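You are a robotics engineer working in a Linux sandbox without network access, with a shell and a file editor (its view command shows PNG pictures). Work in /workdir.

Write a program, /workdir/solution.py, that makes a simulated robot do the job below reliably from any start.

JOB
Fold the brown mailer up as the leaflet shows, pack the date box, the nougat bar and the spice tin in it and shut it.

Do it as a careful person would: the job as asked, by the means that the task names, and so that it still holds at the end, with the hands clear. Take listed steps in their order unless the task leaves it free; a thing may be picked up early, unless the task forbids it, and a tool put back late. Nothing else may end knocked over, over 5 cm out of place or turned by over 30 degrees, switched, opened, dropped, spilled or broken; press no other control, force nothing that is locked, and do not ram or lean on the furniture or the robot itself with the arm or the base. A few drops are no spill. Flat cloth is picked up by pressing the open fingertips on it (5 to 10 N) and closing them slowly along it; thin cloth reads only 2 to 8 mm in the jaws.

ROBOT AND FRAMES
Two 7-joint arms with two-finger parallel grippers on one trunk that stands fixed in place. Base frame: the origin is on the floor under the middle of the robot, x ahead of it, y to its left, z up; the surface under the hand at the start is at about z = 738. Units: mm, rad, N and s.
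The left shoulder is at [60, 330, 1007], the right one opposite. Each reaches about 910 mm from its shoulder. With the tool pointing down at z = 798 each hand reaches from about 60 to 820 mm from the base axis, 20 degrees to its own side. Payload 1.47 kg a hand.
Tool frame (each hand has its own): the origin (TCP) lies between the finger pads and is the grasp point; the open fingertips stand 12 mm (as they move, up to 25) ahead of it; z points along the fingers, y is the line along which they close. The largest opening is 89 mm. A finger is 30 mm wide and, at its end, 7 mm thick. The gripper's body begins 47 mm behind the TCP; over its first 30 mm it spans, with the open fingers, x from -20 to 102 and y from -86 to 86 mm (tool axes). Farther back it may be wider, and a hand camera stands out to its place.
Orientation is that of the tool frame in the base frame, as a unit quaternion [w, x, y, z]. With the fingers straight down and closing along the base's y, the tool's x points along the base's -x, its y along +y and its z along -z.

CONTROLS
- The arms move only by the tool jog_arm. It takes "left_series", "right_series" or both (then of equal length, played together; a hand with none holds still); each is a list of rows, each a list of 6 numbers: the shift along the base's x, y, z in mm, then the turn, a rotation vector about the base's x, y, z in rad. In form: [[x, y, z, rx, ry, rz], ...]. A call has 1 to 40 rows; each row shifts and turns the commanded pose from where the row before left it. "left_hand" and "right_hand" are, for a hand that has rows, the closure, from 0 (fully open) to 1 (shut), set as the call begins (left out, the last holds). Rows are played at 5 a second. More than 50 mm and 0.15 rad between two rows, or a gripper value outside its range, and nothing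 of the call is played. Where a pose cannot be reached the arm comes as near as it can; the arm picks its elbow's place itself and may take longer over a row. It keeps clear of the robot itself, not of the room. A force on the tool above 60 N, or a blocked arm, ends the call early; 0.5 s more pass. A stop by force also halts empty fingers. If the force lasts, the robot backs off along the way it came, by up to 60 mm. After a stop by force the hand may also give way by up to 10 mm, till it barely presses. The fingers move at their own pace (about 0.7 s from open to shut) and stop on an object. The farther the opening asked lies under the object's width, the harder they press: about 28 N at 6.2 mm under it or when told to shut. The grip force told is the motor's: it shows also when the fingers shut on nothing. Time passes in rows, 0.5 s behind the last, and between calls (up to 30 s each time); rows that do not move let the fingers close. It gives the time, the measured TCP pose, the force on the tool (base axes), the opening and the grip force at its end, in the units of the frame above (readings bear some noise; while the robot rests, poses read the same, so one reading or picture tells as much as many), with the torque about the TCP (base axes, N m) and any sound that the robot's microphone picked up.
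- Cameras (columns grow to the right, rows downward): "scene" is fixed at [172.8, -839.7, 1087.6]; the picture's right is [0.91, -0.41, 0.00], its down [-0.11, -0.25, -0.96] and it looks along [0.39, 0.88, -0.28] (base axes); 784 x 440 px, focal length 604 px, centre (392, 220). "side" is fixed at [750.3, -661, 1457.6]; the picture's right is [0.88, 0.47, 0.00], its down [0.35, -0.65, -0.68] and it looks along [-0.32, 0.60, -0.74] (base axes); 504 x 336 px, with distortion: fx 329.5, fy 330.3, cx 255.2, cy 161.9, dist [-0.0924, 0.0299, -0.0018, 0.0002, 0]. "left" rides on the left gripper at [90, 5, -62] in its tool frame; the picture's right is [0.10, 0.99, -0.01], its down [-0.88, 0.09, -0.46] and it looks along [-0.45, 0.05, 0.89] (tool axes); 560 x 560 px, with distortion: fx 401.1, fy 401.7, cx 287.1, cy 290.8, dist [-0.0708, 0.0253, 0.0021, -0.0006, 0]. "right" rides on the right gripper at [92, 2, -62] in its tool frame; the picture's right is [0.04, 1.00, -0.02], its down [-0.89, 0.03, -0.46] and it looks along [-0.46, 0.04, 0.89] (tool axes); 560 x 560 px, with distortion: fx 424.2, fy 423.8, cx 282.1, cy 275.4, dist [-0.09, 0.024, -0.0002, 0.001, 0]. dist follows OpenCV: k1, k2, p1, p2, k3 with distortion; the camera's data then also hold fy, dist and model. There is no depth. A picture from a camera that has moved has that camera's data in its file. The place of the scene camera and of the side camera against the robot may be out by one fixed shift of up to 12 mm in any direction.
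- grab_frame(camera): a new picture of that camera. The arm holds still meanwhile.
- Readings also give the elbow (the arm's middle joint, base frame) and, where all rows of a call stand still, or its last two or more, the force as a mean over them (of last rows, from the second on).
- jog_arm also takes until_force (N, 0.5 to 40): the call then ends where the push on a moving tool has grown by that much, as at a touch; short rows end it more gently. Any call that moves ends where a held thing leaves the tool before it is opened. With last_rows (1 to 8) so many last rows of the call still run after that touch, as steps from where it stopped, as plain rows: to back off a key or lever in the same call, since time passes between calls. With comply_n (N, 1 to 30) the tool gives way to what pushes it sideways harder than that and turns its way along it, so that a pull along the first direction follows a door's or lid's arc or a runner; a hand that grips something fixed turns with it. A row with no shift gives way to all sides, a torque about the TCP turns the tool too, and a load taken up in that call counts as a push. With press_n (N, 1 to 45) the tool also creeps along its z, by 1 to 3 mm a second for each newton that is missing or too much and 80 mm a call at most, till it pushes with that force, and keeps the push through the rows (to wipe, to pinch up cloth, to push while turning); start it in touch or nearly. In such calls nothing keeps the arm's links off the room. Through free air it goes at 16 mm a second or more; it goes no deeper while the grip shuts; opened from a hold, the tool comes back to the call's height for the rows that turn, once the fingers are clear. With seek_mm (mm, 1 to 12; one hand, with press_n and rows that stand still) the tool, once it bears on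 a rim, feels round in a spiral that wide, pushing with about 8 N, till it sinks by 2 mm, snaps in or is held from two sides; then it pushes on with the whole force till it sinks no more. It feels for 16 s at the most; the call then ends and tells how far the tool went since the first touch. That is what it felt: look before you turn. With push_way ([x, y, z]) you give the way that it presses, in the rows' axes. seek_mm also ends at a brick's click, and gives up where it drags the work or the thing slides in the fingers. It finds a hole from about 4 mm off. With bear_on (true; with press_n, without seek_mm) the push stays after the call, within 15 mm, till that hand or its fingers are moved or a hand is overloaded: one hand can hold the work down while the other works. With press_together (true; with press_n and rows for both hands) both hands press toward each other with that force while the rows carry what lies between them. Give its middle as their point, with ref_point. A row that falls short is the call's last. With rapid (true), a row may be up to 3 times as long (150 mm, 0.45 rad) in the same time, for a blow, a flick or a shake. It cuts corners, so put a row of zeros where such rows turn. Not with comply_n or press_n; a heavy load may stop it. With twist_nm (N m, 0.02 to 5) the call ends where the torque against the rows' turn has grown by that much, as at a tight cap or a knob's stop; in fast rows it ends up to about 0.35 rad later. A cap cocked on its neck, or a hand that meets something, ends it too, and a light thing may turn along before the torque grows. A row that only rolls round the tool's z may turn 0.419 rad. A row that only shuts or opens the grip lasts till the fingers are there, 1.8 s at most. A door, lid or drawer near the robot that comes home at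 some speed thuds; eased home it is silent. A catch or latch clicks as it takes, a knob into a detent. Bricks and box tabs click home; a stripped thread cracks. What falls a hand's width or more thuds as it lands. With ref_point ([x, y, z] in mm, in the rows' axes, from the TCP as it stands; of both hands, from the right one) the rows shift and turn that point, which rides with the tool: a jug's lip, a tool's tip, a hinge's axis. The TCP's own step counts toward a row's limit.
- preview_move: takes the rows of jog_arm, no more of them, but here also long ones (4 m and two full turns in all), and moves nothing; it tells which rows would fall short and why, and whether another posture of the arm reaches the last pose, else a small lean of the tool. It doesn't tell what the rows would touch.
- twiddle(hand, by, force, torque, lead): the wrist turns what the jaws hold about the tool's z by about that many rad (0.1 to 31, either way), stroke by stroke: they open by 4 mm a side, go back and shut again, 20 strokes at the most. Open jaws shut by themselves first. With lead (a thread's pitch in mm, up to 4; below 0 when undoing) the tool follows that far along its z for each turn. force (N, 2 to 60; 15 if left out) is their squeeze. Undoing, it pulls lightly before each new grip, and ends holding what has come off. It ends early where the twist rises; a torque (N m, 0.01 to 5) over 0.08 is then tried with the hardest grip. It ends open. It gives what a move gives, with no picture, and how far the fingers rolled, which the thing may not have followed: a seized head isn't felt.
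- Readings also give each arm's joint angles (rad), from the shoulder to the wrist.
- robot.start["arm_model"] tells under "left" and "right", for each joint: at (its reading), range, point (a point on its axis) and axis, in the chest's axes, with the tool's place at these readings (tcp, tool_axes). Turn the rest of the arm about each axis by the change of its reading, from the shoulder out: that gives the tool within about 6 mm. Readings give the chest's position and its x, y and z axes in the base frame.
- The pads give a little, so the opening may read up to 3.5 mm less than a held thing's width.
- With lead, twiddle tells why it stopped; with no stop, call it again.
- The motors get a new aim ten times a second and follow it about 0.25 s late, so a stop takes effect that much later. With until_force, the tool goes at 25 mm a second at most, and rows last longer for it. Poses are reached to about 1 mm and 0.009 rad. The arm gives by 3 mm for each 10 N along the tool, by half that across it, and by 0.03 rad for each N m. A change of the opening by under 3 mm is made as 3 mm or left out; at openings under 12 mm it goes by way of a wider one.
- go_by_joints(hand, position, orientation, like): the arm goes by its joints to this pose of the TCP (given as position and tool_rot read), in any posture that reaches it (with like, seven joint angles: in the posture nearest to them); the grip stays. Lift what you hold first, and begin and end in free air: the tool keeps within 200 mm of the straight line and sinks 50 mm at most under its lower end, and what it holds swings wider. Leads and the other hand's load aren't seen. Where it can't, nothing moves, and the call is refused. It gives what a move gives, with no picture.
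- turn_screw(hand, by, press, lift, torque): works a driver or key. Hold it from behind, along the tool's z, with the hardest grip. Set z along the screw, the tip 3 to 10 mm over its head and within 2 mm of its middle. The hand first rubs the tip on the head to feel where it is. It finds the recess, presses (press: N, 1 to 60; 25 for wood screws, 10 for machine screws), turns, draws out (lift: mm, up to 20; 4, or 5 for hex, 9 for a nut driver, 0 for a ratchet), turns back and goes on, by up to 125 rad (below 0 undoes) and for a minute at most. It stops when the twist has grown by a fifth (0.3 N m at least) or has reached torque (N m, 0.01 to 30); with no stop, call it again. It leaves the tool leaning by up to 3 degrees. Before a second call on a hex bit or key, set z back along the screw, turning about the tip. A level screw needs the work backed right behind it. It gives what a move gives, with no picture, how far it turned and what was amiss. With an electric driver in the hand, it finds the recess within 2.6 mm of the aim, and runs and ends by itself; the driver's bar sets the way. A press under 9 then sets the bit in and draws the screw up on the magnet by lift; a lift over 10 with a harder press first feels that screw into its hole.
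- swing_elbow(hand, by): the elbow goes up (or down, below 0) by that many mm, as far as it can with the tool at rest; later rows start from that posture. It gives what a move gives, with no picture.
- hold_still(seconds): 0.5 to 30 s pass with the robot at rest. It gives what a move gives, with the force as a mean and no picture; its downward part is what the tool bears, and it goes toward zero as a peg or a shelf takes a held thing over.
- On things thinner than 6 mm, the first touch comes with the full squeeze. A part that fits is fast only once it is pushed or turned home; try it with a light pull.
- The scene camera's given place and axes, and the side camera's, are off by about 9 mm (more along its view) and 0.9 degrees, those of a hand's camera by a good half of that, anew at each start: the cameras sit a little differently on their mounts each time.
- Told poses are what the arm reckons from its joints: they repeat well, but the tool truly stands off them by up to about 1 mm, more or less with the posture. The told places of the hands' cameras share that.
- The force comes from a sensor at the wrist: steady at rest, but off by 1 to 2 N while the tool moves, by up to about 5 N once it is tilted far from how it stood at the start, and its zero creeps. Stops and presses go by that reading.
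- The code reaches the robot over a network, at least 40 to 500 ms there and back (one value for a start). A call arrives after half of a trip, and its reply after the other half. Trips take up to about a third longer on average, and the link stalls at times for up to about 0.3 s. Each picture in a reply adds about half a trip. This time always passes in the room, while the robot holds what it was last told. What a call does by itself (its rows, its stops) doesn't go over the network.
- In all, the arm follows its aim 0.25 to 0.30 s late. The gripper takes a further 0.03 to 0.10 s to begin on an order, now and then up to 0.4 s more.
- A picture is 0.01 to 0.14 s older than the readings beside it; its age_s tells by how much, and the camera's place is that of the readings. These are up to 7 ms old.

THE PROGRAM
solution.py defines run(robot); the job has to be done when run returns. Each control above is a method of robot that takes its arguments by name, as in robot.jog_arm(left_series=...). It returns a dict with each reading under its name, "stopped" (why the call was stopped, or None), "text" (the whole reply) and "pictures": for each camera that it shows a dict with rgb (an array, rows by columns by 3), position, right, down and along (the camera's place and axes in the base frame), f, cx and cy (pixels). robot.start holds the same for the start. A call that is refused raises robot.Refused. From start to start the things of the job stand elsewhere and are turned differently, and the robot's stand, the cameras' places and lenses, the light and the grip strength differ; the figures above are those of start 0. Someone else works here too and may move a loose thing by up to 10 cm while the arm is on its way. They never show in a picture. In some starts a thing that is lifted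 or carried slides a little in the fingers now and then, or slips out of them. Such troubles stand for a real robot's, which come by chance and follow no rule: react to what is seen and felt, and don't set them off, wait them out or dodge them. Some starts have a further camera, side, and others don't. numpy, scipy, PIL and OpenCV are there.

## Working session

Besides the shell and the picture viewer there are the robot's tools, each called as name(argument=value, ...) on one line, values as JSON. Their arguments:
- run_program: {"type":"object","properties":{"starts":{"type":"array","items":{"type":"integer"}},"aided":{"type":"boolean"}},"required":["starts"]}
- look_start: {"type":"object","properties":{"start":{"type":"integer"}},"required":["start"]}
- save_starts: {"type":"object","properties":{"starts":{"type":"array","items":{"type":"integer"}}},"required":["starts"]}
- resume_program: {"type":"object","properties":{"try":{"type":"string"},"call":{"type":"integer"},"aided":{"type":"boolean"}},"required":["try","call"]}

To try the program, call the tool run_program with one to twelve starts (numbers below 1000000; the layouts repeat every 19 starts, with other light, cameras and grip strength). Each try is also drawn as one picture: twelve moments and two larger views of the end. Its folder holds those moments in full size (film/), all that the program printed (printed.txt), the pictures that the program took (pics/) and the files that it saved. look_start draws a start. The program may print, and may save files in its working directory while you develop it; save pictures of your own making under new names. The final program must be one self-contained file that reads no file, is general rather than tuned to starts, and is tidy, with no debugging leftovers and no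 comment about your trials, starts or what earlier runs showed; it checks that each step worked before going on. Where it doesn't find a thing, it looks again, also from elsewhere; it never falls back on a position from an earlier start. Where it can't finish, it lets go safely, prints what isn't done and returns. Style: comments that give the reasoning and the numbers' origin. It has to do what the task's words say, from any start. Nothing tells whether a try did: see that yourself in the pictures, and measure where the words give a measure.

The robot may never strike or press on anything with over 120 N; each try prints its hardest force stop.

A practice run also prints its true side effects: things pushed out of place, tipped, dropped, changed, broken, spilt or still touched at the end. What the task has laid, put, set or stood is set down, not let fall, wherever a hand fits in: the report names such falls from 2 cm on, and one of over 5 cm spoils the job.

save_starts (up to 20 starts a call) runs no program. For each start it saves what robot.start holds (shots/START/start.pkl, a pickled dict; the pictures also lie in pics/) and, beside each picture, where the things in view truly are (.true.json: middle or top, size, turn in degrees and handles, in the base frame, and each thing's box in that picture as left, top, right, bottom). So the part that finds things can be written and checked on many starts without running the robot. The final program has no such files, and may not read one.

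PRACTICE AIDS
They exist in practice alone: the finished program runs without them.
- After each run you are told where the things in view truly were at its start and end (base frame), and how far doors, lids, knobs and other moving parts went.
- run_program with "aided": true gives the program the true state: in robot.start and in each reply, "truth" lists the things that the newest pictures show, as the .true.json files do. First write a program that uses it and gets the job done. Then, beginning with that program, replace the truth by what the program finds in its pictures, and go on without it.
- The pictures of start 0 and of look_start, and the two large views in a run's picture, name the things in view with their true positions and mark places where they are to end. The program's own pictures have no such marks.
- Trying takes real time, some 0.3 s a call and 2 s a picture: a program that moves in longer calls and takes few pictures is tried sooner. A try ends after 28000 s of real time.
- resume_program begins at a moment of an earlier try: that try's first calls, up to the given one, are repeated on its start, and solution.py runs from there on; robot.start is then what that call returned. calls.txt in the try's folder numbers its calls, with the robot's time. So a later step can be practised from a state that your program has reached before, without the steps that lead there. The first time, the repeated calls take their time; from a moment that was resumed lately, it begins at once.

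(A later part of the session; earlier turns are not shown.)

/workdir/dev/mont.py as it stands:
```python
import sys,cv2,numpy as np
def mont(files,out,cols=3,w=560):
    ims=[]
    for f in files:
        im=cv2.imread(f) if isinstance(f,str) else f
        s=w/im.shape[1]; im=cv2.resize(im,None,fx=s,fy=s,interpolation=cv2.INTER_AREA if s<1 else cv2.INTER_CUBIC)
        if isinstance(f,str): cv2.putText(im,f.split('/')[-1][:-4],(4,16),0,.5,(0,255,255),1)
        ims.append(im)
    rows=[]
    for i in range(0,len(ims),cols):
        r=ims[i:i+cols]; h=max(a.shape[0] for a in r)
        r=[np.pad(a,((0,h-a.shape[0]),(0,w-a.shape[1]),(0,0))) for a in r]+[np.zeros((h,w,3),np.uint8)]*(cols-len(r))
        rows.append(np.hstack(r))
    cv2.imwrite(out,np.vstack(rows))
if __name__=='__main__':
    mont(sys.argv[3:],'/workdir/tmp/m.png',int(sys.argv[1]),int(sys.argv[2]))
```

```bash
cd /workdir && cut -c1-140 runs/053_start10/log.txt | sed -n '13,50p'
```

```text
 273 pinch_ears:1243 t708 L[88.0 0.6 13.5]F[0 1 1]w16.0/0.1 
 274 pinch:1234/grip t710 L[87.9 0.7 14.2]F[-0 1 1]w3.2/25 
 275 hold_upright:1262 t711 L[86.3 -0.1 11.8]F[0 6 14]w3.2/25 
      ~ F=77.6 B=78.7 LO=24.2
 278 hold_upright:1263/bear_down t714 L[87.8 -0.9 7.5]F[0 -0 11]w2.8/25 
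      ~ F=82.5 B=84.1 LO=24.2
 281 roll_inner_wall:1323/look t716 L[87.6 -1.2 5.9]F[-1 0 13]w2.8/25 R[-149.0 0.2 256.5]F[0 0 -0]w88.8/0.1 
      ~ F=83.4 B=85.2 LO=24.2
@284 look [506.9 4.2 741.7 89.4] err[0.2 0.2 0.3] sh[0.71 0.71] F=83(83) B=85(85) LO=40(24) RO=50 RT=47 RI=64
 285 roll_inner_wall:1324 t723 L[87.3 -5.8 5.4]F[0 -1 14]w2.8/25 R[-51.2 -8.5 57.8]F[-1 1 -1]w88.8/0.1 
      ~ F=83.9 LO=24.2 RO=87.1 RT=47.2 RI=60.1
 288 roll_inner_wall:1327 t725 L[87.5 -5.6 5.1]F[0 -1 14]w2.8/24 R[-61.4 -7.6 55.2]F[-1 0 -1]w66.0/0.1 
      ~ LO=23.6 RO=88.0 RT=47.2 RI=60.1
 291 roll_inner_wall:1327 t727 L[87.6 -5.6 5.0]F[-1 -1 14]w2.8/25 R[-72.9 -7.9 55.3]F[-1 1 -1]w44.4/0.2 
      ~ LO=22.8 RO=87.2 RT=47.2 RI=60.1
 294 roll_inner_wall:1336 t729 L[87.8 -5.5 4.8]F[-1 -1 14]w2.8/25 R[-71.7 -4.3 36.0]F[-1 1 0]w44.4/0.2 
      ~ LO=22.1 RO=88.5 RT=56.5 RI=71.8
 297 roll_inner_wall:1336 t732 L[87.8 -5.5 4.8]F[-1 -1 14]w2.8/25 R[-75.3 -4.6 19.5]F[0 1 0]w36.4/0.8 
      ~ F=84.4 LO=21.9 RO=88.5 RT=65.5 RI=82.3
 300 roll_inner_wall:1336 t734 L[87.8 -5.5 4.7]F[-1 -1 14]w2.8/24 R[-77.1 -3.8 7.4]F[-1 2 0]w33.2/0.5 
      ~ F=84.5 LO=21.7 RO=88.2 RT=68.0 RI=87.7
 303 lock_inner_wall:1346 t737 L[87.9 -5.6 4.7]F[-0 -2 14]w2.8/24 R[-88.1 -4.7 7.2]F[-3 1 -1]w9.2/25 
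      ~ F=84.7 B=86.6 LO=19.9 RO=89.9 RT=70.5 RI=109.6
 306 lock_inner_wall:1354/grip t739 L[88.1 -5.1 4.5]F[1 2 14]w2.8/25 R[-86.5 -4.4 7.9]F[0 1 -1]w13.2/0 
      ~ F=84.9 B=86.8 LO=19.1 RO=89.8 RT=70.5 RI=108.4
 309 lock_inner_wall:1356 t743 L[88.1 -5.2 4.3]F[1 1 14]w2.8/25 R[-87.6 34.3 27.4]F[-0 0 -1]w13.2/0.2 
      ~ B=86.9 LO=18.4 RO=89.8 RT=70.5 RI=108.4
 312 lock_inner_wall:1357 t747 L[88.1 -5.2 4.0]F[0 0 15]w2.8/25 R[-86.0 31.6 15.9]F[-2 4 2]w13.6/0.1 heard: click, click | stopped in row 12
      ~ F=85.3 B=87.3 LO=16.5 RO=89.5 RT=86.0
 315 lock_inner_wall:1358 t750 L[88.1 -5.3 3.8]F[0 0 16]w2.8/25 R[-87.1 -3.4 22.3]F[0 1 -1]w13.2/0.1 
      ~ F=85.4 B=87.4 LO=14.0 RO=89.5 RT=86.0 RI=93.3
 318 ease_off:571 t752 L[88.1 -5.3 3.8]F[0 3 16]w2.8/24 R[-86.2 -3.7 21.5]F[-0 0 -1]w31.2/0.1 
 319 free:693/lift t754 L[88.1 -5.3 3.8]F[-0 1 15]w2.8/25 R[-87.3 -3.5 112.1]F[0 1 -1]w31.2/0 
 320 ease_off:571 t756 L[87.8 -4.9 4.4]F[-0 -0 4]w18.8/0.1 
 321 free:693/lift t757 L[88.4 -3.3 91.6]F[0 0 0]w21.6/0.1 
 322 let_go:708 t759 L[230.2 -31.4 149.2]F[0 -0 0]w21.6/0 R[-230.0 -36.2 149.4]F[-0 1 -0]w31.2/0.1 
## The mailer is folded, packed and shut.
## end t759 real 186 cpu 2
```

```bash
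cd /workdir
rm -rf tmp/src_054; cp -r src tmp/src_054; dev/mk tries=3
```

```text
(no output)
```

run_program(starts=[2,4,6,7], aided=true)

```text
start 2: the program ran to its end; ended at 487 s after 231 calls; force stops 3, the hardest at 60 N; side effects: none; picture: runs/054_start2/film.png
truly, at the start (base frame, mm): brown mailer middle [453.0, -156.0, 736.0], turned -68.0 degrees; date box middle [678.0, -286.0, 744.0], turned -138.0 degrees; brown mailer inside top [457.0, -155.0, 738.0], turned -68.0 degrees; nougat bar middle [700.0, 283.0, 743.0], turned 36.0 degrees; spice tin middle [420.0, -398.0, 744.0], turned 11.0 degrees; brown mailer right front ear middle [418.0, -292.0, 736.0], turned to -0.0 degrees (shut 90.0, open 0.0); brown mailer right wall top middle [511.0, -297.0, 736.0], turned to 0.0 degrees (shut 90.0, open 0.0); brown mailer right inner wall middle [523.0, -327.0, 736.0], turned to 0.0 degrees (shut 90.0, open 0.0); brown mailer right outer wall middle [499.0, -267.0, 736.0], turned to -0.0 degrees (shut 90.0, open 0.0); brown mailer left inner wall middle [383.0, 14.0, 736.0], turned to 0.0 degrees (shut 90.0, open 0.0); brown mailer left wall top middle [395.0, -15.0, 736.0], turned to 0.0 degrees (shut 90.0, open 0.0); brown mailer front wall middle [374.0, -189.0, 736.0], turned to 0.0 degrees (shut 90.0, open 0.0); brown mailer left outer wall middle [407.0, -45.0, 736.0], turned to -0.0 degrees (shut 90.0, open 0.0); brown mailer left back ear middle [488.0, -20.0, 736.0], turned to 0.0 degrees (shut 90.0, open 0.0); brown mailer right back ear middle [573.0, -228.0, 736.0], turned to 0.0 degrees (shut 90.0, open 0.0); brown mailer left front ear middle [332.0, -84.0, 736.0], turned to -0.0 degrees (shut 90.0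, open 0.0)
truly, at the end (base frame, mm): brown mailer middle [480.0, -101.0, 736.0], turned -50.0 degrees; date box middle [678.0, -286.0, 744.0], turned -138.0 degrees; brown mailer inside top [483.0, -99.0, 738.0], turned -50.0 degrees; nougat bar middle [700.0, 283.0, 743.0], turned 36.0 degrees; spice tin middle [401.0, -421.0, 744.0], turned -34.0 degrees; brown mailer left lid wing middle [545.0, 86.0, 736.0], turned to 0.1 degrees (shut 90.0, open 0.0); brown mailer right front ear middle [488.0, -241.0, 736.0], turned to 0.0 degrees (shut 90.0, open 0.0); brown mailer right inner wall middle [599.0, -242.0, 736.0], turned to -0.0 degrees (shut 90.0, open 0.0); brown mailer left back ear middle [472.0, 39.0, 736.0], turned to 0.7 degrees (shut 90.0, open 0.0); brown mailer right wall top middle [579.0, -218.0, 736.0], turned to 0.3 degrees (shut 90.0, open 0.0); brown mailer right outer wall middle [558.0, -193.0, 736.0], turned to 0.0 degrees (shut 90.0, open 0.0); brown mailer lid middle [610.0, 8.0, 736.0], turned to 0.0 degrees (shut 90.0, open 0.0); brown mailer tuck flap middle [671.0, 60.0, 736.0], turned to 0.2 degrees (shut 90.0, open 0.0); brown mailer back wall middle [546.0, -46.0, 736.0], turned to -0.0 degrees (shut 90.0, open 0.0); brown mailer left wall top middle [382.0, 15.0, 736.0], turned to -0.2 degrees (shut 90.0, open 0.0); brown mailer left outer wall middle [403.0, -10.0, 736.0], turned to 0.1 degrees (shut 90.0, open 0.0)
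truly, parts that move: brown mailer right front ear turns from 90 (shut) to 0 (open) degrees: -0 at the start, -0 to 0.2 on the way, 0 at the end; brown mailer right wall top turns from 90 (shut) to 0 (open) degrees: 0 at the start, 0 to 0.4 on the way, 0.3 at the end; brown mailer right inner wall turns from 90 (shut) to 0 (open) degrees: 0 at the start, 0 to 0 on the way, -0 at the end; brown mailer right outer wall turns from 90 (shut) to 0 (open) degrees: -0 at the start, -0 to 0.1 on the way, 0 at the end; brown mailer left inner wall turns from 90 (shut) to 0 (open) degrees: 0 at the start, -0.1 to 0.4 on the way, 0.1 at the end; brown mailer left wall top turns from 90 (shut) to 0 (open) degrees: 0 at the start, -0.6 to 0 on the way, -0.2 at the end; brown mailer front wall turns from 90 (shut) to 0 (open) degrees: 0 at the start, 0 to 1.3 on the way, 0 at the end; brown mailer left outer wall turns from 90 (shut) to 0 (open) degrees: -0 at the start, -0 to 0.1 on the way, 0.1 at the end
Setback while trying to lay the blank out: stopped in row 13 (right hand): the force on the tool passed its limit at 60 N (the readings are from after the stop); the commanded pose is now the measured one
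Setback while trying to lay the blank out: stopped in row 17 (right hand): the force on the tool passed its limit at 60 N (the readings are from after the stop); the commanded pose is now the measured one
Setback while trying to lay the blank out: stopped in row 13 (right hand): the force on the tool passed its limit at 60 N (the readings are from after the stop); the commanded pose is now the measured one

start 4: the program ran to its end; ended at 1203 s after 535 calls; force stops 0; side effects: none; picture: runs/054_start4/film.png
truly, at the start (base frame, mm): brown mailer middle [518.0, 61.0, 749.0], turned -102.0 degrees; date box middle [731.0, 378.0, 757.0], turned -101.0 degrees; brown mailer inside top [522.0, 60.0, 751.0], turned -102.0 degrees; nougat bar middle [651.0, -246.0, 757.0], turned 42.0 degrees; spice tin middle [463.0, -223.0, 757.0], turned -96.0 degrees; brown mailer left front ear middle [460.0, 188.0, 749.0], turned to -0.0 degrees (shut 90.0, open 0.0); brown mailer left wall top middle [550.0, 210.0, 749.0], turned to 0.0 degrees (shut 90.0, open 0.0); brown mailer left outer wall middle [543.0, 178.0, 749.0], turned to -0.0 degrees (shut 90.0, open 0.0); brown mailer left inner wall middle [557.0, 241.0, 749.0], turned to 0.0 degrees (shut 90.0, open 0.0); brown mailer front wall middle [435.0, 79.0, 749.0], turned to 0.0 degrees (shut 90.0, open 0.0); brown mailer right inner wall middle [480.0, -119.0, 749.0], turned to 0.0 degrees (shut 90.0, open 0.0); brown mailer right wall top middle [487.0, -88.0, 749.0], turned to 0.0 degrees (shut 90.0, open 0.0); brown mailer left back ear middle [624.0, 153.0, 749.0], turned to 0.0 degrees (shut 90.0, open 0.0); brown mailer right outer wall middle [493.0, -56.0, 749.0], turned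 to -0.0 degrees (shut 90.0, open 0.0); brown mailer right front ear middle [413.0, -31.0, 749.0], turned to -0.0 degrees (shut 90.0, open 0.0); brown mailer right back ear middle [577.0, -66.0, 749.0], turned to 0.0 degrees (shut 90.0, open 0.0)
truly, at the end (base frame, mm): brown mailer middle [488.0, 4.0, 749.0], turned 90.0 degrees; date box middle [457.0, 6.0, 760.0], turned -90.0 degrees; brown mailer inside top [484.0, 4.0, 751.0], turned 90.0 degrees; nougat bar middle [508.0, 7.0, 760.0], turned 90.0 degrees; spice tin middle [477.0, 3.0, 778.0], turned -141.0 degrees; brown mailer left wall top middle [488.0, -83.0, 808.0], turned to 89.7 degrees (shut 90.0, open 0.0); brown mailer right wall top middle [489.0, 92.0, 807.0], turned to 93.1 degrees (shut 90.0, open 0.0); brown mailer left front ear middle [519.0, -83.0, 777.0], turned to 89.5 degrees (shut 90.0, open 0.0); brown mailer right front ear middle [521.0, 92.0, 777.0], turned to 89.5 degrees (shut 90.0, open 0.0); brown mailer left outer wall middle [488.0, -87.0, 779.0], turned to 89.5 degrees (shut 90.0, open 0.0); brown mailer right outer wall middle [489.0, 95.0, 779.0], turned to 89.5 degrees (shut 90.0, open 0.0); brown mailer left inner wall middle [488.0, -79.0, 779.0], turned to 89.6 degrees (shut 90.0, open 0.0); brown mailer left lid wing middle [487.0, -74.0, 784.0], turned to 92.0 degrees (shut 90.0, open 0.0); brown mailer right lid wing middle [488.0, 84.0, 784.0], turned to 89.7 degrees (shut 90.0, open 0.0); brown mailer right inner wall middle [489.0, 88.0, 779.0], turned to 86.2 degrees (shut 90.0, open 0.0); brown mailer left back ear middle [456.0, -83.0, 777.0], turned to 89.5 degrees (shut 90.0, open 0.0)
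truly, parts that move: brown mailer left front ear turns from 90 (shut) to 0 (open) degrees: -0 at the start, -0 to 154.9 on the way, 89.5 at the end; brown mailer left wall top turns from 90 (shut) to 0 (open) degrees: 0 at the start, -0.4 to 98.8 on the way, 89.7 at the end; brown mailer left outer wall turns from 90 (shut) to 0 (open) degrees: -0 at the start, -0 to 90 on the way, 89.5 at the end; brown mailer left inner wall turns from 90 (shut) to 0 (open) degrees: 0 at the start, 0 to 107.8 on the way, 89.6 at the end; brown mailer front wall turns from 90 (shut) to 0 (open) degrees: 0 at the start, 0 to 129.2 on the way, 89.3 at the end; brown mailer right inner wall turns from 90 (shut) to 0 (open) degrees: 0 at the start, -0.1 to 109.3 on the way, 86.2 at the end; brown mailer right wall top turns from 90 (shut) to 0 (open) degrees: 0 at the start, -0.8 to 98.7 on the way, 93.1 at the end; brown mailer left back ear turns from 90 (shut) to 0 (open) degrees: 0 at the start, 0 to 153.4 on the way, 89.5 at the end
The mailer is folded, packed and shut.

start 6: the program ran to its end; ended at 1567 s after 685 calls; force stops 0; side effects: none; picture: runs/054_start6/film.png
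truly, at the start (base frame, mm): brown mailer middle [457.0, -199.0, 734.0], turned -104.0 degrees; date box middle [783.0, -395.0, 741.0], turned -21.0 degrees; brown mailer inside top [461.0, -200.0, 735.0], turned -104.0 degrees; nougat bar middle [568.0, 219.0, 741.0], turned -138.0 degrees; spice tin middle [551.0, -430.0, 742.0], turned 22.0 degrees; brown mailer left inner wall middle [503.0, -21.0, 734.0], turned to 0.0 degrees (shut 90.0, open 0.0); brown mailer left wall top middle [495.0, -52.0, 734.0], turned to 0.0 degrees (shut 90.0, open 0.0); brown mailer left outer wall middle [487.0, -83.0, 734.0], turned to -0.0 degrees (shut 90.0, open 0.0); brown mailer left front ear middle [403.0, -70.0, 734.0], turned to -0.0 degrees (shut 90.0, open 0.0); brown mailer right inner wall middle [411.0, -378.0, 734.0], turned to 0.0 degrees (shut 90.0, open 0.0); brown mailer left back ear middle [566.0, -111.0, 734.0], turned to 0.0 degrees (shut 90.0, open 0.0); brown mailer right wall top middle [419.0, -347.0, 734.0], turned to 0.0 degrees (shut 90.0, open 0.0); brown mailer right outer wall middle [427.0, -315.0, 734.0], turned to -0.0 degrees (shut 90.0, open 0.0); brown mailer right back ear middle [510.0, -329.0, 734.0], turned to 0.0 degrees (shut 90.0, open 0.0); brown mailer front wall middle [374.0, -178.0, 734.0], turned to -0.0 degrees (shut 90.0, open 0.0); brown mailer back wall middle [540.0, -221.0, 734.0], turned to -0.0 degrees (shut 90.0, open 0.0)
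truly, at the end (base frame, mm): brown mailer middle [498.0, 21.0, 734.0], turned 93.0 degrees; date box middle [467.0, 16.0, 744.0], turned -86.0 degrees; brown mailer inside top [494.0, 21.0, 735.0], turned 93.0 degrees; nougat bar middle [518.0, 18.0, 744.0], turned 94.0 degrees; spice tin middle [492.0, 19.0, 762.0], turned 26.0 degrees; brown mailer left wall top middle [504.0, -67.0, 792.0], turned to 90.2 degrees (shut 90.0, open 0.0); brown mailer right wall top middle [493.0, 108.0, 791.0], turned to 93.2 degrees (shut 90.0, open 0.0); brown mailer right front ear middle [525.0, 110.0, 762.0], turned to 89.5 degrees (shut 90.0, open 0.0); brown mailer left outer wall middle [504.0, -70.0, 763.0], turned to 89.5 degrees (shut 90.0, open 0.0); brown mailer right outer wall middle [493.0, 112.0, 763.0], turned to 89.5 degrees (shut 90.0, open 0.0); brown mailer left front ear middle [535.0, -65.0, 762.0], turned to 89.5 degrees (shut 90.0, open 0.0); brown mailer left lid wing middle [503.0, -59.0, 768.0], turned to 89.6 degrees (shut 90.0, open 0.0); brown mailer left inner wall middle [503.0, -63.0, 763.0], turned to 89.1 degrees (shut 90.0, open 0.0); brown mailer right lid wing middle [493.0, 100.0, 768.0], turned to 89.6 degrees (shut 90.0, open 0.0); brown mailer right inner wall middle [493.0, 105.0, 763.0], turned to 86.1 degrees (shut 90.0, open 0.0); brown mailer left back ear middle [473.0, -69.0, 761.0], turned to 89.5 degrees (shut 90.0, open 0.0)
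truly, parts that move: brown mailer left inner wall turns from 90 (shut) to 0 (open) degrees: 0 at the start, 0 to 109.6 on the way, 89.1 at the end; brown mailer left wall top turns from 90 (shut) to 0 (open) degrees: 0 at the start, -0.3 to 98.8 on the way, 90.2 at the end; brown mailer left outer wall turns from 90 (shut) to 0 (open) degrees: -0 at the start, -0 to 90 on the way, 89.5 at the end; brown mailer left front ear turns from 90 (shut) to 0 (open) degrees: -0 at the start, -0.1 to 157.3 on the way, 89.5 at the end; brown mailer right inner wall turns from 90 (shut) to 0 (open) degrees: 0 at the start, 0 to 109.8 on the way, 86.1 at the end; brown mailer left back ear turns from 90 (shut) to 0 (open) degrees: 0 at the start, 0 to 151.4 on the way, 89.5 at the end; brown mailer right wall top turns from 90 (shut) to 0 (open) degrees: 0 at the start, -0.3 to 98.8 on the way, 93.2 at the end; brown mailer right outer wall turns from 90 (shut) to 0 (open) degrees: -0 at the start, -1.2 to 90.4 on the way, 89.5 at the end
The mailer is folded, packed and shut.

start 7: the program ran to its end; ended at 1320 s after 650 calls; force stops 1, the hardest at 60 N; side effects: none; picture: runs/054_start7/film.png
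truly, at the start (base frame, mm): brown mailer middle [487.0, 98.0, 736.0], turned -167.0 degrees; date box middle [582.0, -391.0, 744.0], turned 117.0 degrees; brown mailer inside top [488.0, 94.0, 738.0], turned -167.0 degrees; nougat bar middle [539.0, 413.0, 743.0], turned -158.0 degrees; spice tin middle [472.0, -254.0, 744.0], turned 109.0 degrees; brown mailer right lid wing middle [427.0, -91.0, 736.0], turned to 0.0 degrees (shut 90.0, open 0.0); brown mailer tuck flap middle [544.0, -145.0, 736.0], turned to -0.0 degrees (shut 90.0, open 0.0); brown mailer lid middle [525.0, -67.0, 736.0], turned to -0.0 degrees (shut 90.0, open 0.0); brown mailer right back ear middle [397.0, -9.0, 736.0], turned to 0.0 degrees (shut 90.0, open 0.0); brown mailer back wall middle [506.0, 15.0, 736.0], turned to -0.0 degrees (shut 90.0, open 0.0); brown mailer left lid wing middle [624.0, -45.0, 736.0], turned to 0.0 degrees (shut 90.0, open 0.0); brown mailer front wall middle [467.0, 181.0, 736.0], turned to 0.0 degrees (shut 90.0, open 0.0); brown mailer right front ear middle [358.0, 155.0, 736.0], turned to -0.0 degrees (shut 90.0, open 0.0); brown mailer right outer wall middle [370.0, 71.0, 736.0], turned to -0.0 degrees (shut 90.0, open 0.0); brown mailer right wall top middle [338.0, 64.0, 736.0], turned to -0.0 degrees (shut 90.0, open 0.0); brown mailer right inner wall middle [307.0, 56.0, 736.0], turned to -0.0 degrees (shut 90.0, open 0.0)
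truly, at the end (base frame, mm): brown mailer middle [508.0, 17.0, 736.0], turned 87.0 degrees; date box middle [476.0, 15.0, 747.0], turned 87.0 degrees; brown mailer inside top [504.0, 17.0, 738.0], turned 87.0 degrees; nougat bar middle [529.0, 20.0, 746.0], turned -93.0 degrees; spice tin middle [501.0, 17.0, 765.0], turned 62.0 degrees; brown mailer right wall top middle [512.0, 104.0, 794.0], turned to 90.7 degrees (shut 90.0, open 0.0); brown mailer left wall top middle [504.0, -71.0, 794.0], turned to 92.1 degrees (shut 90.0, open 0.0); brown mailer right outer wall middle [512.0, 108.0, 766.0], turned to 89.5 degrees (shut 90.0, open 0.0); brown mailer left front ear middle [536.0, -72.0, 764.0], turned to 89.5 degrees (shut 90.0, open 0.0); brown mailer left outer wall middle [504.0, -74.0, 766.0], turned to 89.5 degrees (shut 90.0, open 0.0); brown mailer right front ear middle [544.0, 103.0, 764.0], turned to 89.5 degrees (shut 90.0, open 0.0); brown mailer right lid wing middle [511.0, 96.0, 771.0], turned to 89.8 degrees (shut 90.0, open 0.0); brown mailer right inner wall middle [512.0, 100.0, 766.0], turned to 88.5 degrees (shut 90.0, open 0.0); brown mailer left inner wall middle [504.0, -67.0, 766.0], turned to 87.2 degrees (shut 90.0, open 0.0); brown mailer left lid wing middle [504.0, -62.0, 771.0], turned to 92.7 degrees (shut 90.0, open 0.0); brown mailer right back ear middle [481.0, 105.0, 764.0], turned to 89.5 degrees (shut 90.0, open 0.0)
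truly, parts that move: brown mailer right lid wing turns from 90 (shut) to 0 (open) degrees: 0 at the start, 0 to 151.7 on the way, 89.8 at the end; brown mailer tuck flap turns from 90 (shut) to 0 (open) degrees: -0 at the start, -0 to 122.5 on the way, 88 at the end; brown mailer lid turns from 90 (shut) to 0 (open) degrees: -0 at the start, -72.3 to 91.5 on the way, 91.5 at the end; brown mailer right back ear turns from 90 (shut) to 0 (open) degrees: 0 at the start, 0 to 149.4 on the way, 89.5 at the end; brown mailer back wall turns from 90 (shut) to 0 (open) degrees: -0 at the start, -0 to 131.9 on the way, 90.5 at the end; brown mailer left lid wing turns from 90 (shut) to 0 (open) degrees: 0 at the start, -0.3 to 156.1 on the way, 92.7 at the end; brown mailer front wall turns from 90 (shut) to 0 (open) degrees: 0 at the start, 0 to 126.3 on the way, 89.3 at the end; brown mailer right front ear turns from 90 (shut) to 0 (open) degrees: -0 at the start, -0 to 152.4 on the way, 89.5 at the end
Setback while trying to lay the blank out: stopped in row 19 (left hand): the force on the tool passed its limit at 60 N (the readings are from after the stop); the commanded pose is now the measured one
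The mailer is folded, packed and shut.
```

```bash
cd /workdir; grep -H "^##\|over 60\|limit\|OOR\|blocked" runs/054*/log.txt | cut -c1-200
```

```text
runs/054_start2/log.txt: 128 slide_blank:983 t274 L[-272.4 61.7 1.0]F[1 0 0]w0.0/18 R[40.0 -42.3 3.4]F[-0 -1 2]w0.0/22 stops so far: 1, the hardest at 60 N | stopped in row 13 (right hand): the force 
runs/054_start2/log.txt:## Setback while trying to lay the blank out: stopped in row 13 (right hand): the force on the tool passed its limit at 60 N (the readings are from after the stop); the command
runs/054_start2/log.txt: 147 slide_blank:983 t310 L[-260.3 9.0 1.3]F[0 -0 0]w0.0/23 R[70.9 15.1 3.1]F[0 -1 1]w0.0/22 stops so far: 2, the hardest at 60 N | stopped in row 17 (right hand): the force on
runs/054_start2/log.txt:## Setback while trying to lay the blank out: stopped in row 17 (right hand): the force on the tool passed its limit at 60 N (the readings are from after the stop); the command
runs/054_start2/log.txt: 226 slide_blank:983 t478 L[-244.5 27.5 0.4]F[0 -1 0]w0.0/23 R[80.4 -32.7 3.2]F[-0 0 0]w0.0/22 stops so far: 3, the hardest at 60 N | stopped in row 13 (right hand): the force 
runs/054_start2/log.txt:## Setback while trying to lay the blank out: stopped in row 13 (right hand): the force on the tool passed its limit at 60 N (the readings are from after the stop); the command
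runs/054_start2/log.txt:## dev stop
runs/054_start2/log.txt:## end t487 real 616 cpu 40
runs/054_start4/log.txt:## The mailer is folded, packed and shut.
runs/054_start4/log.txt:## end t1203 real 2096 cpu 35
runs/054_start6/log.txt:## The mailer is folded, packed and shut.
runs/054_start6/log.txt:## end t1567 real 2461 cpu 43
runs/054_start7/log.txt: 128 slide_blank:983 t235 L[30.7 -107.7 3.4]F[1 1 0]w0.0/23 R[-32.0 219.1 2.6]F[3 0 4]w0.0/22 stops so far: 1, the hardest at 60 N | stopped in row 19 (left hand): the force on
runs/054_start7/log.txt:## Setback while trying to lay the blank out: stopped in row 19 (left hand): the force on the tool passed its limit at 60 N (the readings are from after the stop); the commande
runs/054_start7/log.txt:## The mailer is folded, packed and shut.
runs/054_start7/log.txt:## end t1320 real 2182 cpu 45
```

```bash
cd /workdir; sed -n '/^def find_things/,$p' src/e_goods.py | head -0; grep -n "^def \|^[A-Z_]* =" src/e_goods.py; sed -n '/^# -.*$/,$p' src/e_goods.py | sed -n '/Laying/,$p'; dev/st 054_start2 1 0 150 | grep -v take_hold | tail -32
```

```text
5:GRIP_Z = 8.0     # fingertips above a good's foot: any deeper and they don't fit into the box
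6:CARRY_Z = 95.0   # a good that is carried at this height clears the box's rim by 26 mm
7:REACH = 625.0    # the largest stretch that is asked of an arm
10:def outline(good, margin=0.0):
17:def choose_grip(bench, name):
41:def holds(bench, hand):
46:def close_gently(bench, hand, name):
61:def take_hold(bench, name):
95:def carry(bench, hand, path, speed):
101:def put_down(bench, hand, place, highest):
111:def picked_up(bench, name):
130:CELL = 5.0   # the table is mapped in cells this wide
131:CORNER = np.array([150.0, -750.0])
132:CELLS = CORNER + CELL * np.stack(np.meshgrid(np.arange(170), np.arange(300)), -1)
134:ELBOW_ROOM = [(350, 215), (510, 285), (670, 215), (670, -215), (510, -285), (350, -215)]
136:NOOKS = np.array(rectangle(-140, 140, -58.5, 58.5) + [(WING_X, 217.5), (-WING_X, 217.5)])
139:def covered(polygons):
147:def distance(cells, places):
153:def route(mailer):
165:def swept(mailer):
173:def free_place(bench, name, hand):
194:def set_aside(bench, name):
209:def aside(bench, hand):
214:def in_nook(mailer, nook, turn=0, gap=0.0, z=0.0):
220:def next_stroke(mailer):
241:def quarter_turn(hand, nook, stages):
253:def slide_blank(bench):
280:def feel_height(bench):
294:def calibrate(bench):
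308:def find_things(bench):
318:def lay_out(bench):
# Laying the work out

CELL = 5.0   # the table is mapped in cells this wide
CORNER = np.array([150.0, -750.0])
CELLS = CORNER + CELL * np.stack(np.meshgrid(np.arange(170), np.arange(300)), -1)
# Where the hands come low beside the mailer while they fold it at the spot.
ELBOW_ROOM = [(350, 215), (510, 285), (670, 215), (670, -215), (510, -285), (350, -215)]
# Inner corners of the blank's outline: between the ears and the side flaps, and behind the wings.
NOOKS = np.array(rectangle(-140, 140, -58.5, 58.5) + [(WING_X, 217.5), (-WING_X, 217.5)])


def covered(polygons):
    """A map of the cells within these polygons."""
    cells = np.zeros(CELLS.shape[:2], np.uint8)
    for polygon in polygons:
        cv2.fillPoly(cells, [np.round((polygon - CORNER) / CELL).astype(np.int32)], 1)
    return cells > 0


def distance(cells, places):
    """How far each of the places is from the nearest marked cell."""
    index = np.moveaxis((places - CORNER) / CELL, -1, 0)[::-1]
    return map_coordinates(distance_transform_edt(~cells) * CELL, index, order=1)


def route(mailer):
    """The blank on its way to the spot. It is slid first and turned there, because there its
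    circle is clear of the robot and of the leaflet."""
    start = mailer.to_base(PIVOT)
    end = Mailer(SPOT + (0, 0, start[2]), SPOT_YAW).to_base(PIVOT)
    stages = [(pivot, mailer.yaw)
              for pivot in np.linspace(start, end, int(np.linalg.norm(end - start) / 15) + 2)]
    stages += [(end, yaw)
               for yaw in np.linspace(mailer.yaw, SPOT_YAW, int(abs(SPOT_YAW - mailer.yaw) / 5) + 2)]
    return [Mailer(pivot - rotation((0, 0, yaw)) @ PIVOT, yaw) for pivot, yaw in stages]


def swept(mailer):
    """The cells that the blank, or a finger in one of its nooks, passes on that way."""
    shapes = [panel.outline for panel in PANELS.values()]
    shapes += [nook + np.sign(nook) * np.array(rectangle(0, 44, 0, 44)) for nook in NOOKS]
    return covered(stage.to_base(np.insert(shape, 2, 0, axis=1))[:, :2]
                   for stage in route(mailer) for shape in shapes)


def free_place(bench, name, hand):
    """A place for a good on the bare table, out of the way and within that hand's easy reach."""
    good = bench.goods[name]
    table = binary_closing(bench.bare(CELLS) | covered([outline(good, 20)]), iterations=2)
    taken = (~table | swept(bench.mailer) | covered([ELBOW_ROOM])
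             | covered(outline(other, 20) for other in bench.goods.values() if other is not good))
    places = CELLS[::2, ::2].reshape(-1, 2)
    radius = np.linalg.norm(places - SHOULDER[hand][:2], axis=1)
    places = places[(radius > 300) & (radius < 660) & (SIDE[hand] * places[:, 1] > 230)]
    options = []
    for yaw in (0, 45, 90, 135):
        rim = outline(good._replace(centre=0, yaw=yaw))
        room = distance(taken, places[:, None] + rim).min(1)
        worth = np.minimum(room, 30) - np.linalg.norm(places - good.centre, axis=1) / 50
        options.append((worth.max(), room[worth.argmax()], yaw, *places[worth.argmax()]))
    _, room, yaw, *centre = max(options)
    if room < 10:
        raise Setback(f"there is no free place for the {name}")
    return good._replace(centre=np.array(centre), yaw=yaw)


def set_aside(bench, name):
    free_place(bench, name, choose_grip(bench, name)[0])   # pick nothing up without a place for it
    with picked_up(bench, name) as hand:
        good = free_place(bench, name, hand)
        lifted = bench.hands.aim[hand]
        middle = bearing(hand, good.centre)
        turn = nearest(good.yaw, np.clip(lifted[3], middle - 55, middle + 55), 180)
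        lean = rotation((0, 0, turn - lifted[3]))[:2, :2] @ lifted[4:6]
        over = np.r_[good.centre, lifted[2], turn, lean, lifted[6:]]
        carry(bench, hand, over, 120)
        put_down(bench, hand, raised(over, -30), 12)
    bench.goods[name] = good
    bench.go(hand, raised(over, 90))


def aside(bench, hand):
    """A pose from which a hand sees the middle of the table without being in the other's way."""
    return pose(500, SIDE[hand] * 260, bench.table + 330, SIDE[hand] * 90)


def in_nook(mailer, nook, turn=0, gap=0.0, z=0.0):
    """Shut fingertips in a nook of the blank, turned against it by some quarter turns."""
    half = np.roll([HALF_FINGER, PAD], turn // 90)
    return pose(*mailer.to_base(np.r_[nook + np.sign(nook) * (half + gap), z]), mailer.yaw + turn)


def next_stroke(mailer):
    """The two opposite nooks by which the hands take the blank farthest along its route, and
    that part of the route. The left hand stays left of the right one, so the arms never cross.
    The nooks behind the wings swing out over the table's edge, so they are the last resort."""
    whole, options = route(mailer), []
    for choice in (NOOKS[:4], NOOKS):
        for nooks in (pair for pair in product(choice, choice) if all(pair[0] * pair[1] < 0)):
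            stages = []
            for stage in whole:
                left, right = (in_nook(stage, nook, gap=14) for nook in nooks)
                needed = max(stretch("left", left), stretch("right", right))
                if needed > REACH or left[1] - right[1] < 80:
                    break
                stages.append(stage)
            options.append((len(stages) - needed / 1000, dict(zip(HANDS, nooks)), stages))
        _, nooks, stages = max(options, key=lambda option: option[0])
        if len(stages) > 2:
            return nooks, stages
    raise Setback("the blank is out of reach")


def quarter_turn(hand, nook, stages):
    """The turn of the fingers in a nook that keeps the wrist within its range, and the camera,
    which sticks out by 112 mm, farthest from the leaflet ahead and the robot behind."""
    def awkward(turn):
        poses = [in_nook(stage, nook, turn) for stage in stages]
        return (max(155, *(abs(p[3] - bearing(hand, p)) for p in poses)),
                max(150, *(abs(p[0] + 112 * cos_sin(p[3])[0] - 480) for p in poses)),
                abs(poses[0][3] - SIDE[hand] * 90))

    return min(range(-450, 271, 90), key=awkward)


def slide_blank(bench):
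    """A fingertip in each of two opposite nooks cages the blank, so it follows the hands however
    well it slides on the table."""
    def fingers(hand, mailer, gap, z):
        return in_nook(mailer, nooks[hand], turns[hand], gap, z)

    nooks, stages = next_stroke(bench.mailer)
    turns = {hand: quarter_turn(hand, nooks[hand], stages) for hand in HANDS}
    pictures = bench.view({hand: fingers(hand, bench.mailer, 14, 130) for hand in HANDS})
    if fit_mailer(bench.mailer, pictures, tolerance=8) < 0.4:
        return   # it was moved meanwhile, and the next survey tells where to
    bench.hands.move({hand: [fingers(hand, bench.mailer, 14, z) for z in (60, 30, 8)]
                      for hand in HANDS}, dict.fromkeys(HANDS, 0))
    # Where the nook lies beyond the table's edge, the finger meets nothing.
    level = dict.fromkeys(HANDS, 1.2)
    for hand in HANDS:
        if bench.go(hand, fingers(hand, bench.mailer, 14, -5), speed=15, until_force=3):
            level[hand] = bench.where(hand)[2] + 0.8
    if max(level.values()) < 8:
        bench.hands.move({hand: [fingers(hand, bench.mailer, gap, level[hand]) for gap in (14, 0)]
                          for hand in HANDS}, speed=30)
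        bench.hands.move({hand: [fingers(hand, stage, 0, level[hand]) for stage in stages]
                          + [fingers(hand, stages[-1], gap, level[hand]) for gap in (0, 3, 6)]
                          for hand in HANDS}, speed=90)
    bench.hands.move({hand: raised(bench.hands.aim[hand], 100) for hand in HANDS})


def feel_height(bench):
    """Set the open fingers on the blank's middle, to learn how high the table is."""
    pivot = bench.mailer.to_base(PIVOT)
    hand = "left" if pivot[1] > 0 else "right"
    on = pose(*pivot, SIDE[hand] * 90, opening=FULL)
    bench.hands.move({hand: raised(on, 150), OTHER[hand]: aside(bench, OTHER[hand])},
                     dict.fromkeys(HANDS, FULL), speed=220)
    bench.go(hand, raised(on, 35))
    if not bench.go(hand, raised(on, -25), until_force=4):
        raise Setback("the fingers didn't meet the blank")
    bench.mailer.origin[2] += bench.where(hand)[2] - CARD
    bench.hands.lift(hand, 120)


def calibrate(bench):
    """The cameras' told places are some 5 mm out, and the folds need about 2. The flat blank,
    seen from three sides and heights, is the target that shows how each camera really sits."""
    feel_height(bench)
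    pictures = []
    middle = np.clip(bench.mailer.to_base(PIVOT)[1], -60, 60)
    for x, y, z, turn in ((450, 150, 300, -165), (570, 150, 260, -15), (490, 130, 190, 90)):
        pictures += bench.view({hand: pose(x, middle + side * y, bench.table + z, side * turn)
                                for hand, side in SIDE.items()})
    search_mailer(bench.mailer, pictures, (120, 120), 40)
    if fit_mailer(bench.mailer, pictures, mounts=list(bench.mounts.values())) < 0.4:
        raise Setback("the blank's edges don't show well enough")


def find_things(bench):
    """Bring the arms into a known posture, find the things and measure the blank."""
    for hand in sorted(HANDS, key=lambda hand: SIDE[hand] * bench.hands.aim[hand][1]):
        # Elbow up and the wrist in the middle of its range.
        bench.hands.go_by_joints(hand, pose(520, SIDE[hand] * 330, bench.table + 340),
                                 [0, -0.05, 0, 1.75, 0, 1.45, 0])
    bench.survey(blank=True)
    calibrate(bench)


def lay_out(bench):
    """Set aside the goods that are in the way or hard to reach, and bring the blank to the spot."""
    for _ in range(8):
        bench.survey(blank=True)
        placed = (np.linalg.norm((bench.mailer.origin - SPOT)[:2]) < 14
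                  and abs(bench.mailer.yaw - SPOT_YAW) < 7)
        needed = swept(bench.mailer) | covered([ELBOW_ROOM] * int(placed))
        in_the_way = [name for name, good in bench.goods.items()
                      if distance(needed, outline(good)).min() < (1 if placed else 12)
                      or placed and choose_grip(bench, name)[1][4:6].any()]
        for name in in_the_way:
            bench.hands.move({hand: aside(bench, hand) for hand in HANDS}, speed=220)
            set_aside(bench, name)
        if not in_the_way:
            if placed:
                return
            slide_blank(bench)
    raise Setback("the blank doesn't come to lie free at the spot")

 99 slide_blank:986 t210 L[-189.6 -86.4 100.7]F[1 -0 0]w0.0/23 R[20.9 189.6 101.0]F[-0 -0 -0]w0.0/18 
 100 survey:670 t216 L[-524.2 300.7 403.5]F[1 -0 0]w89.0/0.1 R[300.2 -58.8 400.6]F[0 0 -0]w89.0/0 
 103 survey:670 t220 L[-266.6 188.1 403.1]F[0 -0 0]w89.0/0 R[42.6 52.3 401.2]F[-0 -0 -0]w89.0/0 
@105 date box [679 -285 41 112 44] err[0.8 1.0 -0.6 -3.0 -1.9]
@105 nougat bar [699 282 36 89 27] err[-1.0 -0.6 0.2 1.0 -3.1]
@105 spice tin [401 -419 11 55 54] err[0.1 1.9 0.0 0.9 0.0]
@105 survey [455.6 -145.2 734.5 -64.8] err[0.2 -0.2 0.1] sh[0.88 0.83] 
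 106 slide_blank:970 t228 L[-167.2 78.7 142.8]F[1 0 0]w89.0/0.1 R[159.3 -89.7 140.3]F[0 0 -0]w89.0/0.1 
 109 slide_blank:973 t231 L[-168.5 77.9 8.4]F[1 0 1]w0.0/23 R[159.1 -90.0 6.7]F[-0 -0 0]w0.0/22 
 110 slide_blank:978 t233 L[-167.0 78.4 0.1]F[0 0 1]w0.0/23 stopped in row 5 (left hand): touch
 111 slide_blank:978 t235 R[159.2 -89.4 0.2]F[-0 -0 0]w0.0/23 stopped in row 5 (right hand): touch
 112 slide_blank:981 t237 L[-155.7 64.3 0.8]F[0 0 0]w0.0/22 R[146.4 -74.4 0.5]F[0 -0 -0]w0.0/22 
 113 slide_blank:983 t243 L[-190.9 -84.1 0.7]F[-0 0 0]w0.0/24 R[30.2 180.5 3.1]F[-3 -4 6]w0.0/22 
 114 slide_blank:986 t245 L[-191.1 -83.4 100.8]F[0 0 0]w0.0/23 R[34.7 179.9 99.9]F[0 -0 -1]w0.0/22 
 115 survey:670 t251 L[-510.2 309.6 401.2]F[0 0 1]w89.0/0 R[304.3 -70.8 401.2]F[-0 -0 -0]w89.0/0 
 118 survey:670 t254 L[-257.1 190.0 400.9]F[0 0 -0]w89.0/0 R[51.0 48.4 401.2]F[-0 -0 -0]w89.0/0 
@120 date box [679 -285 41 112 44] err[0.9 1.1 -0.5 -2.8 -2.1]
@120 nougat bar [699 282 36 89 27] err[-0.5 -0.7 0.2 0.9 -2.7]
@120 spice tin [401 -419 11 55 54] err[0.2 2.0 0.0 1.0 -0.5]
@120 survey [460.6 -133.0 734.5 -61.7] err[0.6 0.1 0.0] sh[0.90 0.83] 
 121 slide_blank:970 t262 L[-169.0 78.4 140.2]F[0 -0 0]w89.0/0 R[161.1 -87.8 140.7]F[-0 -0 -0]w89.0/0.1 
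 124 slide_blank:973 t265 L[-169.3 78.1 6.7]F[0 0 0]w0.0/17 R[160.8 -87.7 6.3]F[-0 -0 -0]w0.0/23 
 125 slide_blank:978 t267 L[-169.5 77.8 0.3]F[0 -0 1]w0.0/17 stopped in row 5 (left hand): touch
 126 slide_blank:978 t269 R[160.9 -87.7 -0.0]F[-0 0 -0]w0.0/23 stopped in row 4 (right hand): touch
 127 slide_blank:981 t270 L[-155.1 65.3 1.1]F[-0 0 0]w0.0/20 R[146.6 -74.3 0.7]F[1 -1 -0]w0.0/23 
 128 slide_blank:983 t274 L[-272.4 61.7 1.0]F[1 0 0]w0.0/18 R[40.0 -42.3 3.4]F[-0 -1 2]w0.0/22 stops so far: 1, the hardest at 60 N | stopped in row 1
## Setback while trying to lay the blank out: stopped in row 13 (right hand): the force on the tool passed its limit at 60 N (the readings are from af
 129 ease_off:571 t275 L[-272.5 62.1 0.2]F[0 0 1]w17.9/0.2 stops so far: 1, the hardest at 60 N
 130 free:693/lift t277 L[-272.7 61.6 90.4]F[0 -0 0]w17.9/0.1 stops so far: 1, the hardest at 60 N
 131 ease_off:571 t278 R[40.5 -41.7 3.0]F[1 0 2]w17.9/0.1 stops so far: 1, the hardest at 60 N
 132 free:693/lift t280 R[40.6 -42.4 92.4]F[-0 -0 -0]w17.9/0 stops so far: 1, the hardest at 60 N
 133 let_go:708 t283 L[-192.7 194.3 148.8]F[1 -1 0]w17.9/0.1 R[211.0 -22.8 149.0]F[-0 -0 -0]w17.9/0.2 stops so far: 1, the hardest at 60 N
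```

```bash
cd /workdir && for r in 054_start2 054_start7 054_start4 054_start6; do echo $r; grep "slide_blank:983\|^@[0-9]* survey" runs/$r/log.txt | cut -c1-105 | sed 's/w0.0\/..//g; s/err.*//' | uniq -f1 | head -24; done; python dev/pl.py 054_start2 4 400 107 108 122 123
```

```text
054_start2
@8 survey [459.7 -167.0 738.0 -66.9] 
@27 survey [453.0 -156.8 734.5 -67.5] 
@45 survey [453.0 -156.7 734.5 -67.5] 
 53 slide_blank:983 t106 L[-194.1 -86.8 0.8]F[0 0 -0] R[11.0 191.7 3.1]F[-2 -2 6] 
@60 survey [453.0 -155.9 734.5 -67.2] 
 68 slide_blank:983 t140 L[-193.0 -87.6 1.1]F[1 -0 0] R[11.1 191.5 3.0]F[-2 -3 6] 
@75 survey [453.3 -154.4 734.5 -66.7] 
 83 slide_blank:983 t174 L[-192.5 -85.7 0.8]F[1 0 0] R[14.3 191.6 3.0]F[-2 -3 6] 
@90 survey [453.0 -152.0 734.5 -66.4] 
 98 slide_blank:983 t209 L[-189.5 -86.6 0.8]F[1 0 0] R[17.8 191.3 3.0]F[-3 -2 5] 
@105 survey [455.6 -145.2 734.5 -64.8] 
 113 slide_blank:983 t243 L[-190.9 -84.1 0.7]F[-0 0 0] R[30.2 180.5 3.1]F[-3 -4 6] 
@120 survey [460.6 -133.0 734.5 -61.7] 
 128 slide_blank:983 t274 L[-272.4 61.7 1.0]F[1 0 0] R[40.0 -42.3 3.4]F[-0 -1 2] stops so f
@139 survey [460.1 -131.0 734.5 -61.4] 
 147 slide_blank:983 t310 L[-260.3 9.0 1.3]F[0 -0 0] R[70.9 15.1 3.1]F[0 -1 1] stops so far
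@158 survey [459.7 -129.2 734.5 -61.2] 
 166 slide_blank:983 t348 L[-179.7 -85.2 1.4]F[0 0 0] R[50.4 172.6 2.9]F[-3 -3 6] stops so 
@173 survey [467.8 -125.0 734.5 -58.1] 
 181 slide_blank:983 t381 L[-186.6 -83.3 0.8]F[0 0 0] R[60.4 157.0 3.1]F[-3 -2 5] stops so 
@188 survey [478.2 -120.3 734.5 -54.2] 
 196 slide_blank:983 t414 L[-197.0 -79.4 -0.1]F[0 0 0] R[69.6 139.9 2.9]F[-3 -2 6] stops so
@203 survey [477.3 -103.4 734.5 -50.7] 
 211 slide_blank:983 t447 L[-183.3 -80.8 0.3]F[0 -0 0] R[89.4 131.6 3.0]F[-3 -2 6] stops so
054_start7
@8 survey [493.2 97.7 738.0 193.6] 
@27 survey [487.8 99.3 735.0 193.1] 
@45 survey [487.9 99.2 735.0 193.1] 
 53 slide_blank:983 t93 L[-141.0 40.0 2.9]F[4 0 6] R[203.6 42.8 0.4]F[-1 -0 1] 
@60 survey [489.4 100.5 735.0 190.9] 
 68 slide_blank:983 t120 L[-137.0 25.0 2.9]F[4 1 6] R[206.3 59.8 0.4]F[0 -0 0] 
@75 survey [486.8 95.6 735.0 190.5] 
 83 slide_blank:983 t147 L[-139.4 21.2 2.7]F[6 0 8] R[202.3 55.2 0.3]F[-1 -0 0] 
@90 survey [486.3 92.4 735.0 189.6] 
 98 slide_blank:983 t176 L[-144.2 20.9 2.8]F[5 1 6] R[198.9 51.8 0.6]F[0 -0 1] 
@105 survey [485.3 89.8 735.0 189.0] 
 113 slide_blank:983 t205 L[-146.4 18.8 2.9]F[4 2 5] R[197.9 49.7 0.2]F[-0 -0 0] 
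@120 survey [485.7 87.5 735.0 186.3] 
 128 slide_blank:983 t235 L[30.7 -107.7 3.4]F[1 1 0] R[-32.0 219.1 2.6]F[3 0 4] stops so fa
@139 survey [458.8 73.4 735.0 178.5] 
 147 slide_blank:983 t273 L[-121.9 -91.3 0.4]F[1 1 -0] R[11.8 234.8 0.2]F[-0 -0 -0] stops s
@154 survey [513.5 0.7 735.0 90.5] 
054_start4
@8 survey [520.0 71.5 738.0 257.9] 
@27 survey [519.3 60.5 747.7 258.1] 
@45 survey [519.2 60.5 747.7 258.1] 
 53 slide_blank:983 t105 L[-56.7 105.9 3.0]F[2 -1 4] R[97.4 -204.4 1.1]F[-1 1 0] 
@60 survey [480.3 61.1 747.7 176.4] 
 68 slide_blank:983 t141 L[-93.3 -104.2 0.2]F[-0 1 0] R[25.9 225.9 0.9]F[-0 -0 0] 
@75 survey [510.4 -0.9 747.7 90.2] 
054_start6
@8 survey [450.2 -197.3 738.0 255.4] 
@27 survey [458.4 -199.1 732.1 255.6] 
@92 survey [458.4 -198.8 732.1 255.6] 
 100 slide_blank:983 t186 L[-326.3 99.7 2.2]F[0 -1 5] R[-164.7 -208.2 0.9]F[-0 1 -0] 
@107 survey [481.9 53.6 732.1 169.8] 
 115 slide_blank:983 t225 L[-80.4 -121.0 2.4]F[0 -0 -0] R[2.9 217.8 2.9]F[-1 -1 4] 
@122 survey [469.3 34.6 732.1 133.8] 
 130 slide_blank:983 t259 L[14.2 -168.4 0.7]F[0 -0 -0] R[-108.3 158.4 0.7]F[-0 0 -0] 
@137 survey [507.8 -0.2 732.1 90.4] 
@196 survey [507.9 -0.4 732.1 90.3] 
```

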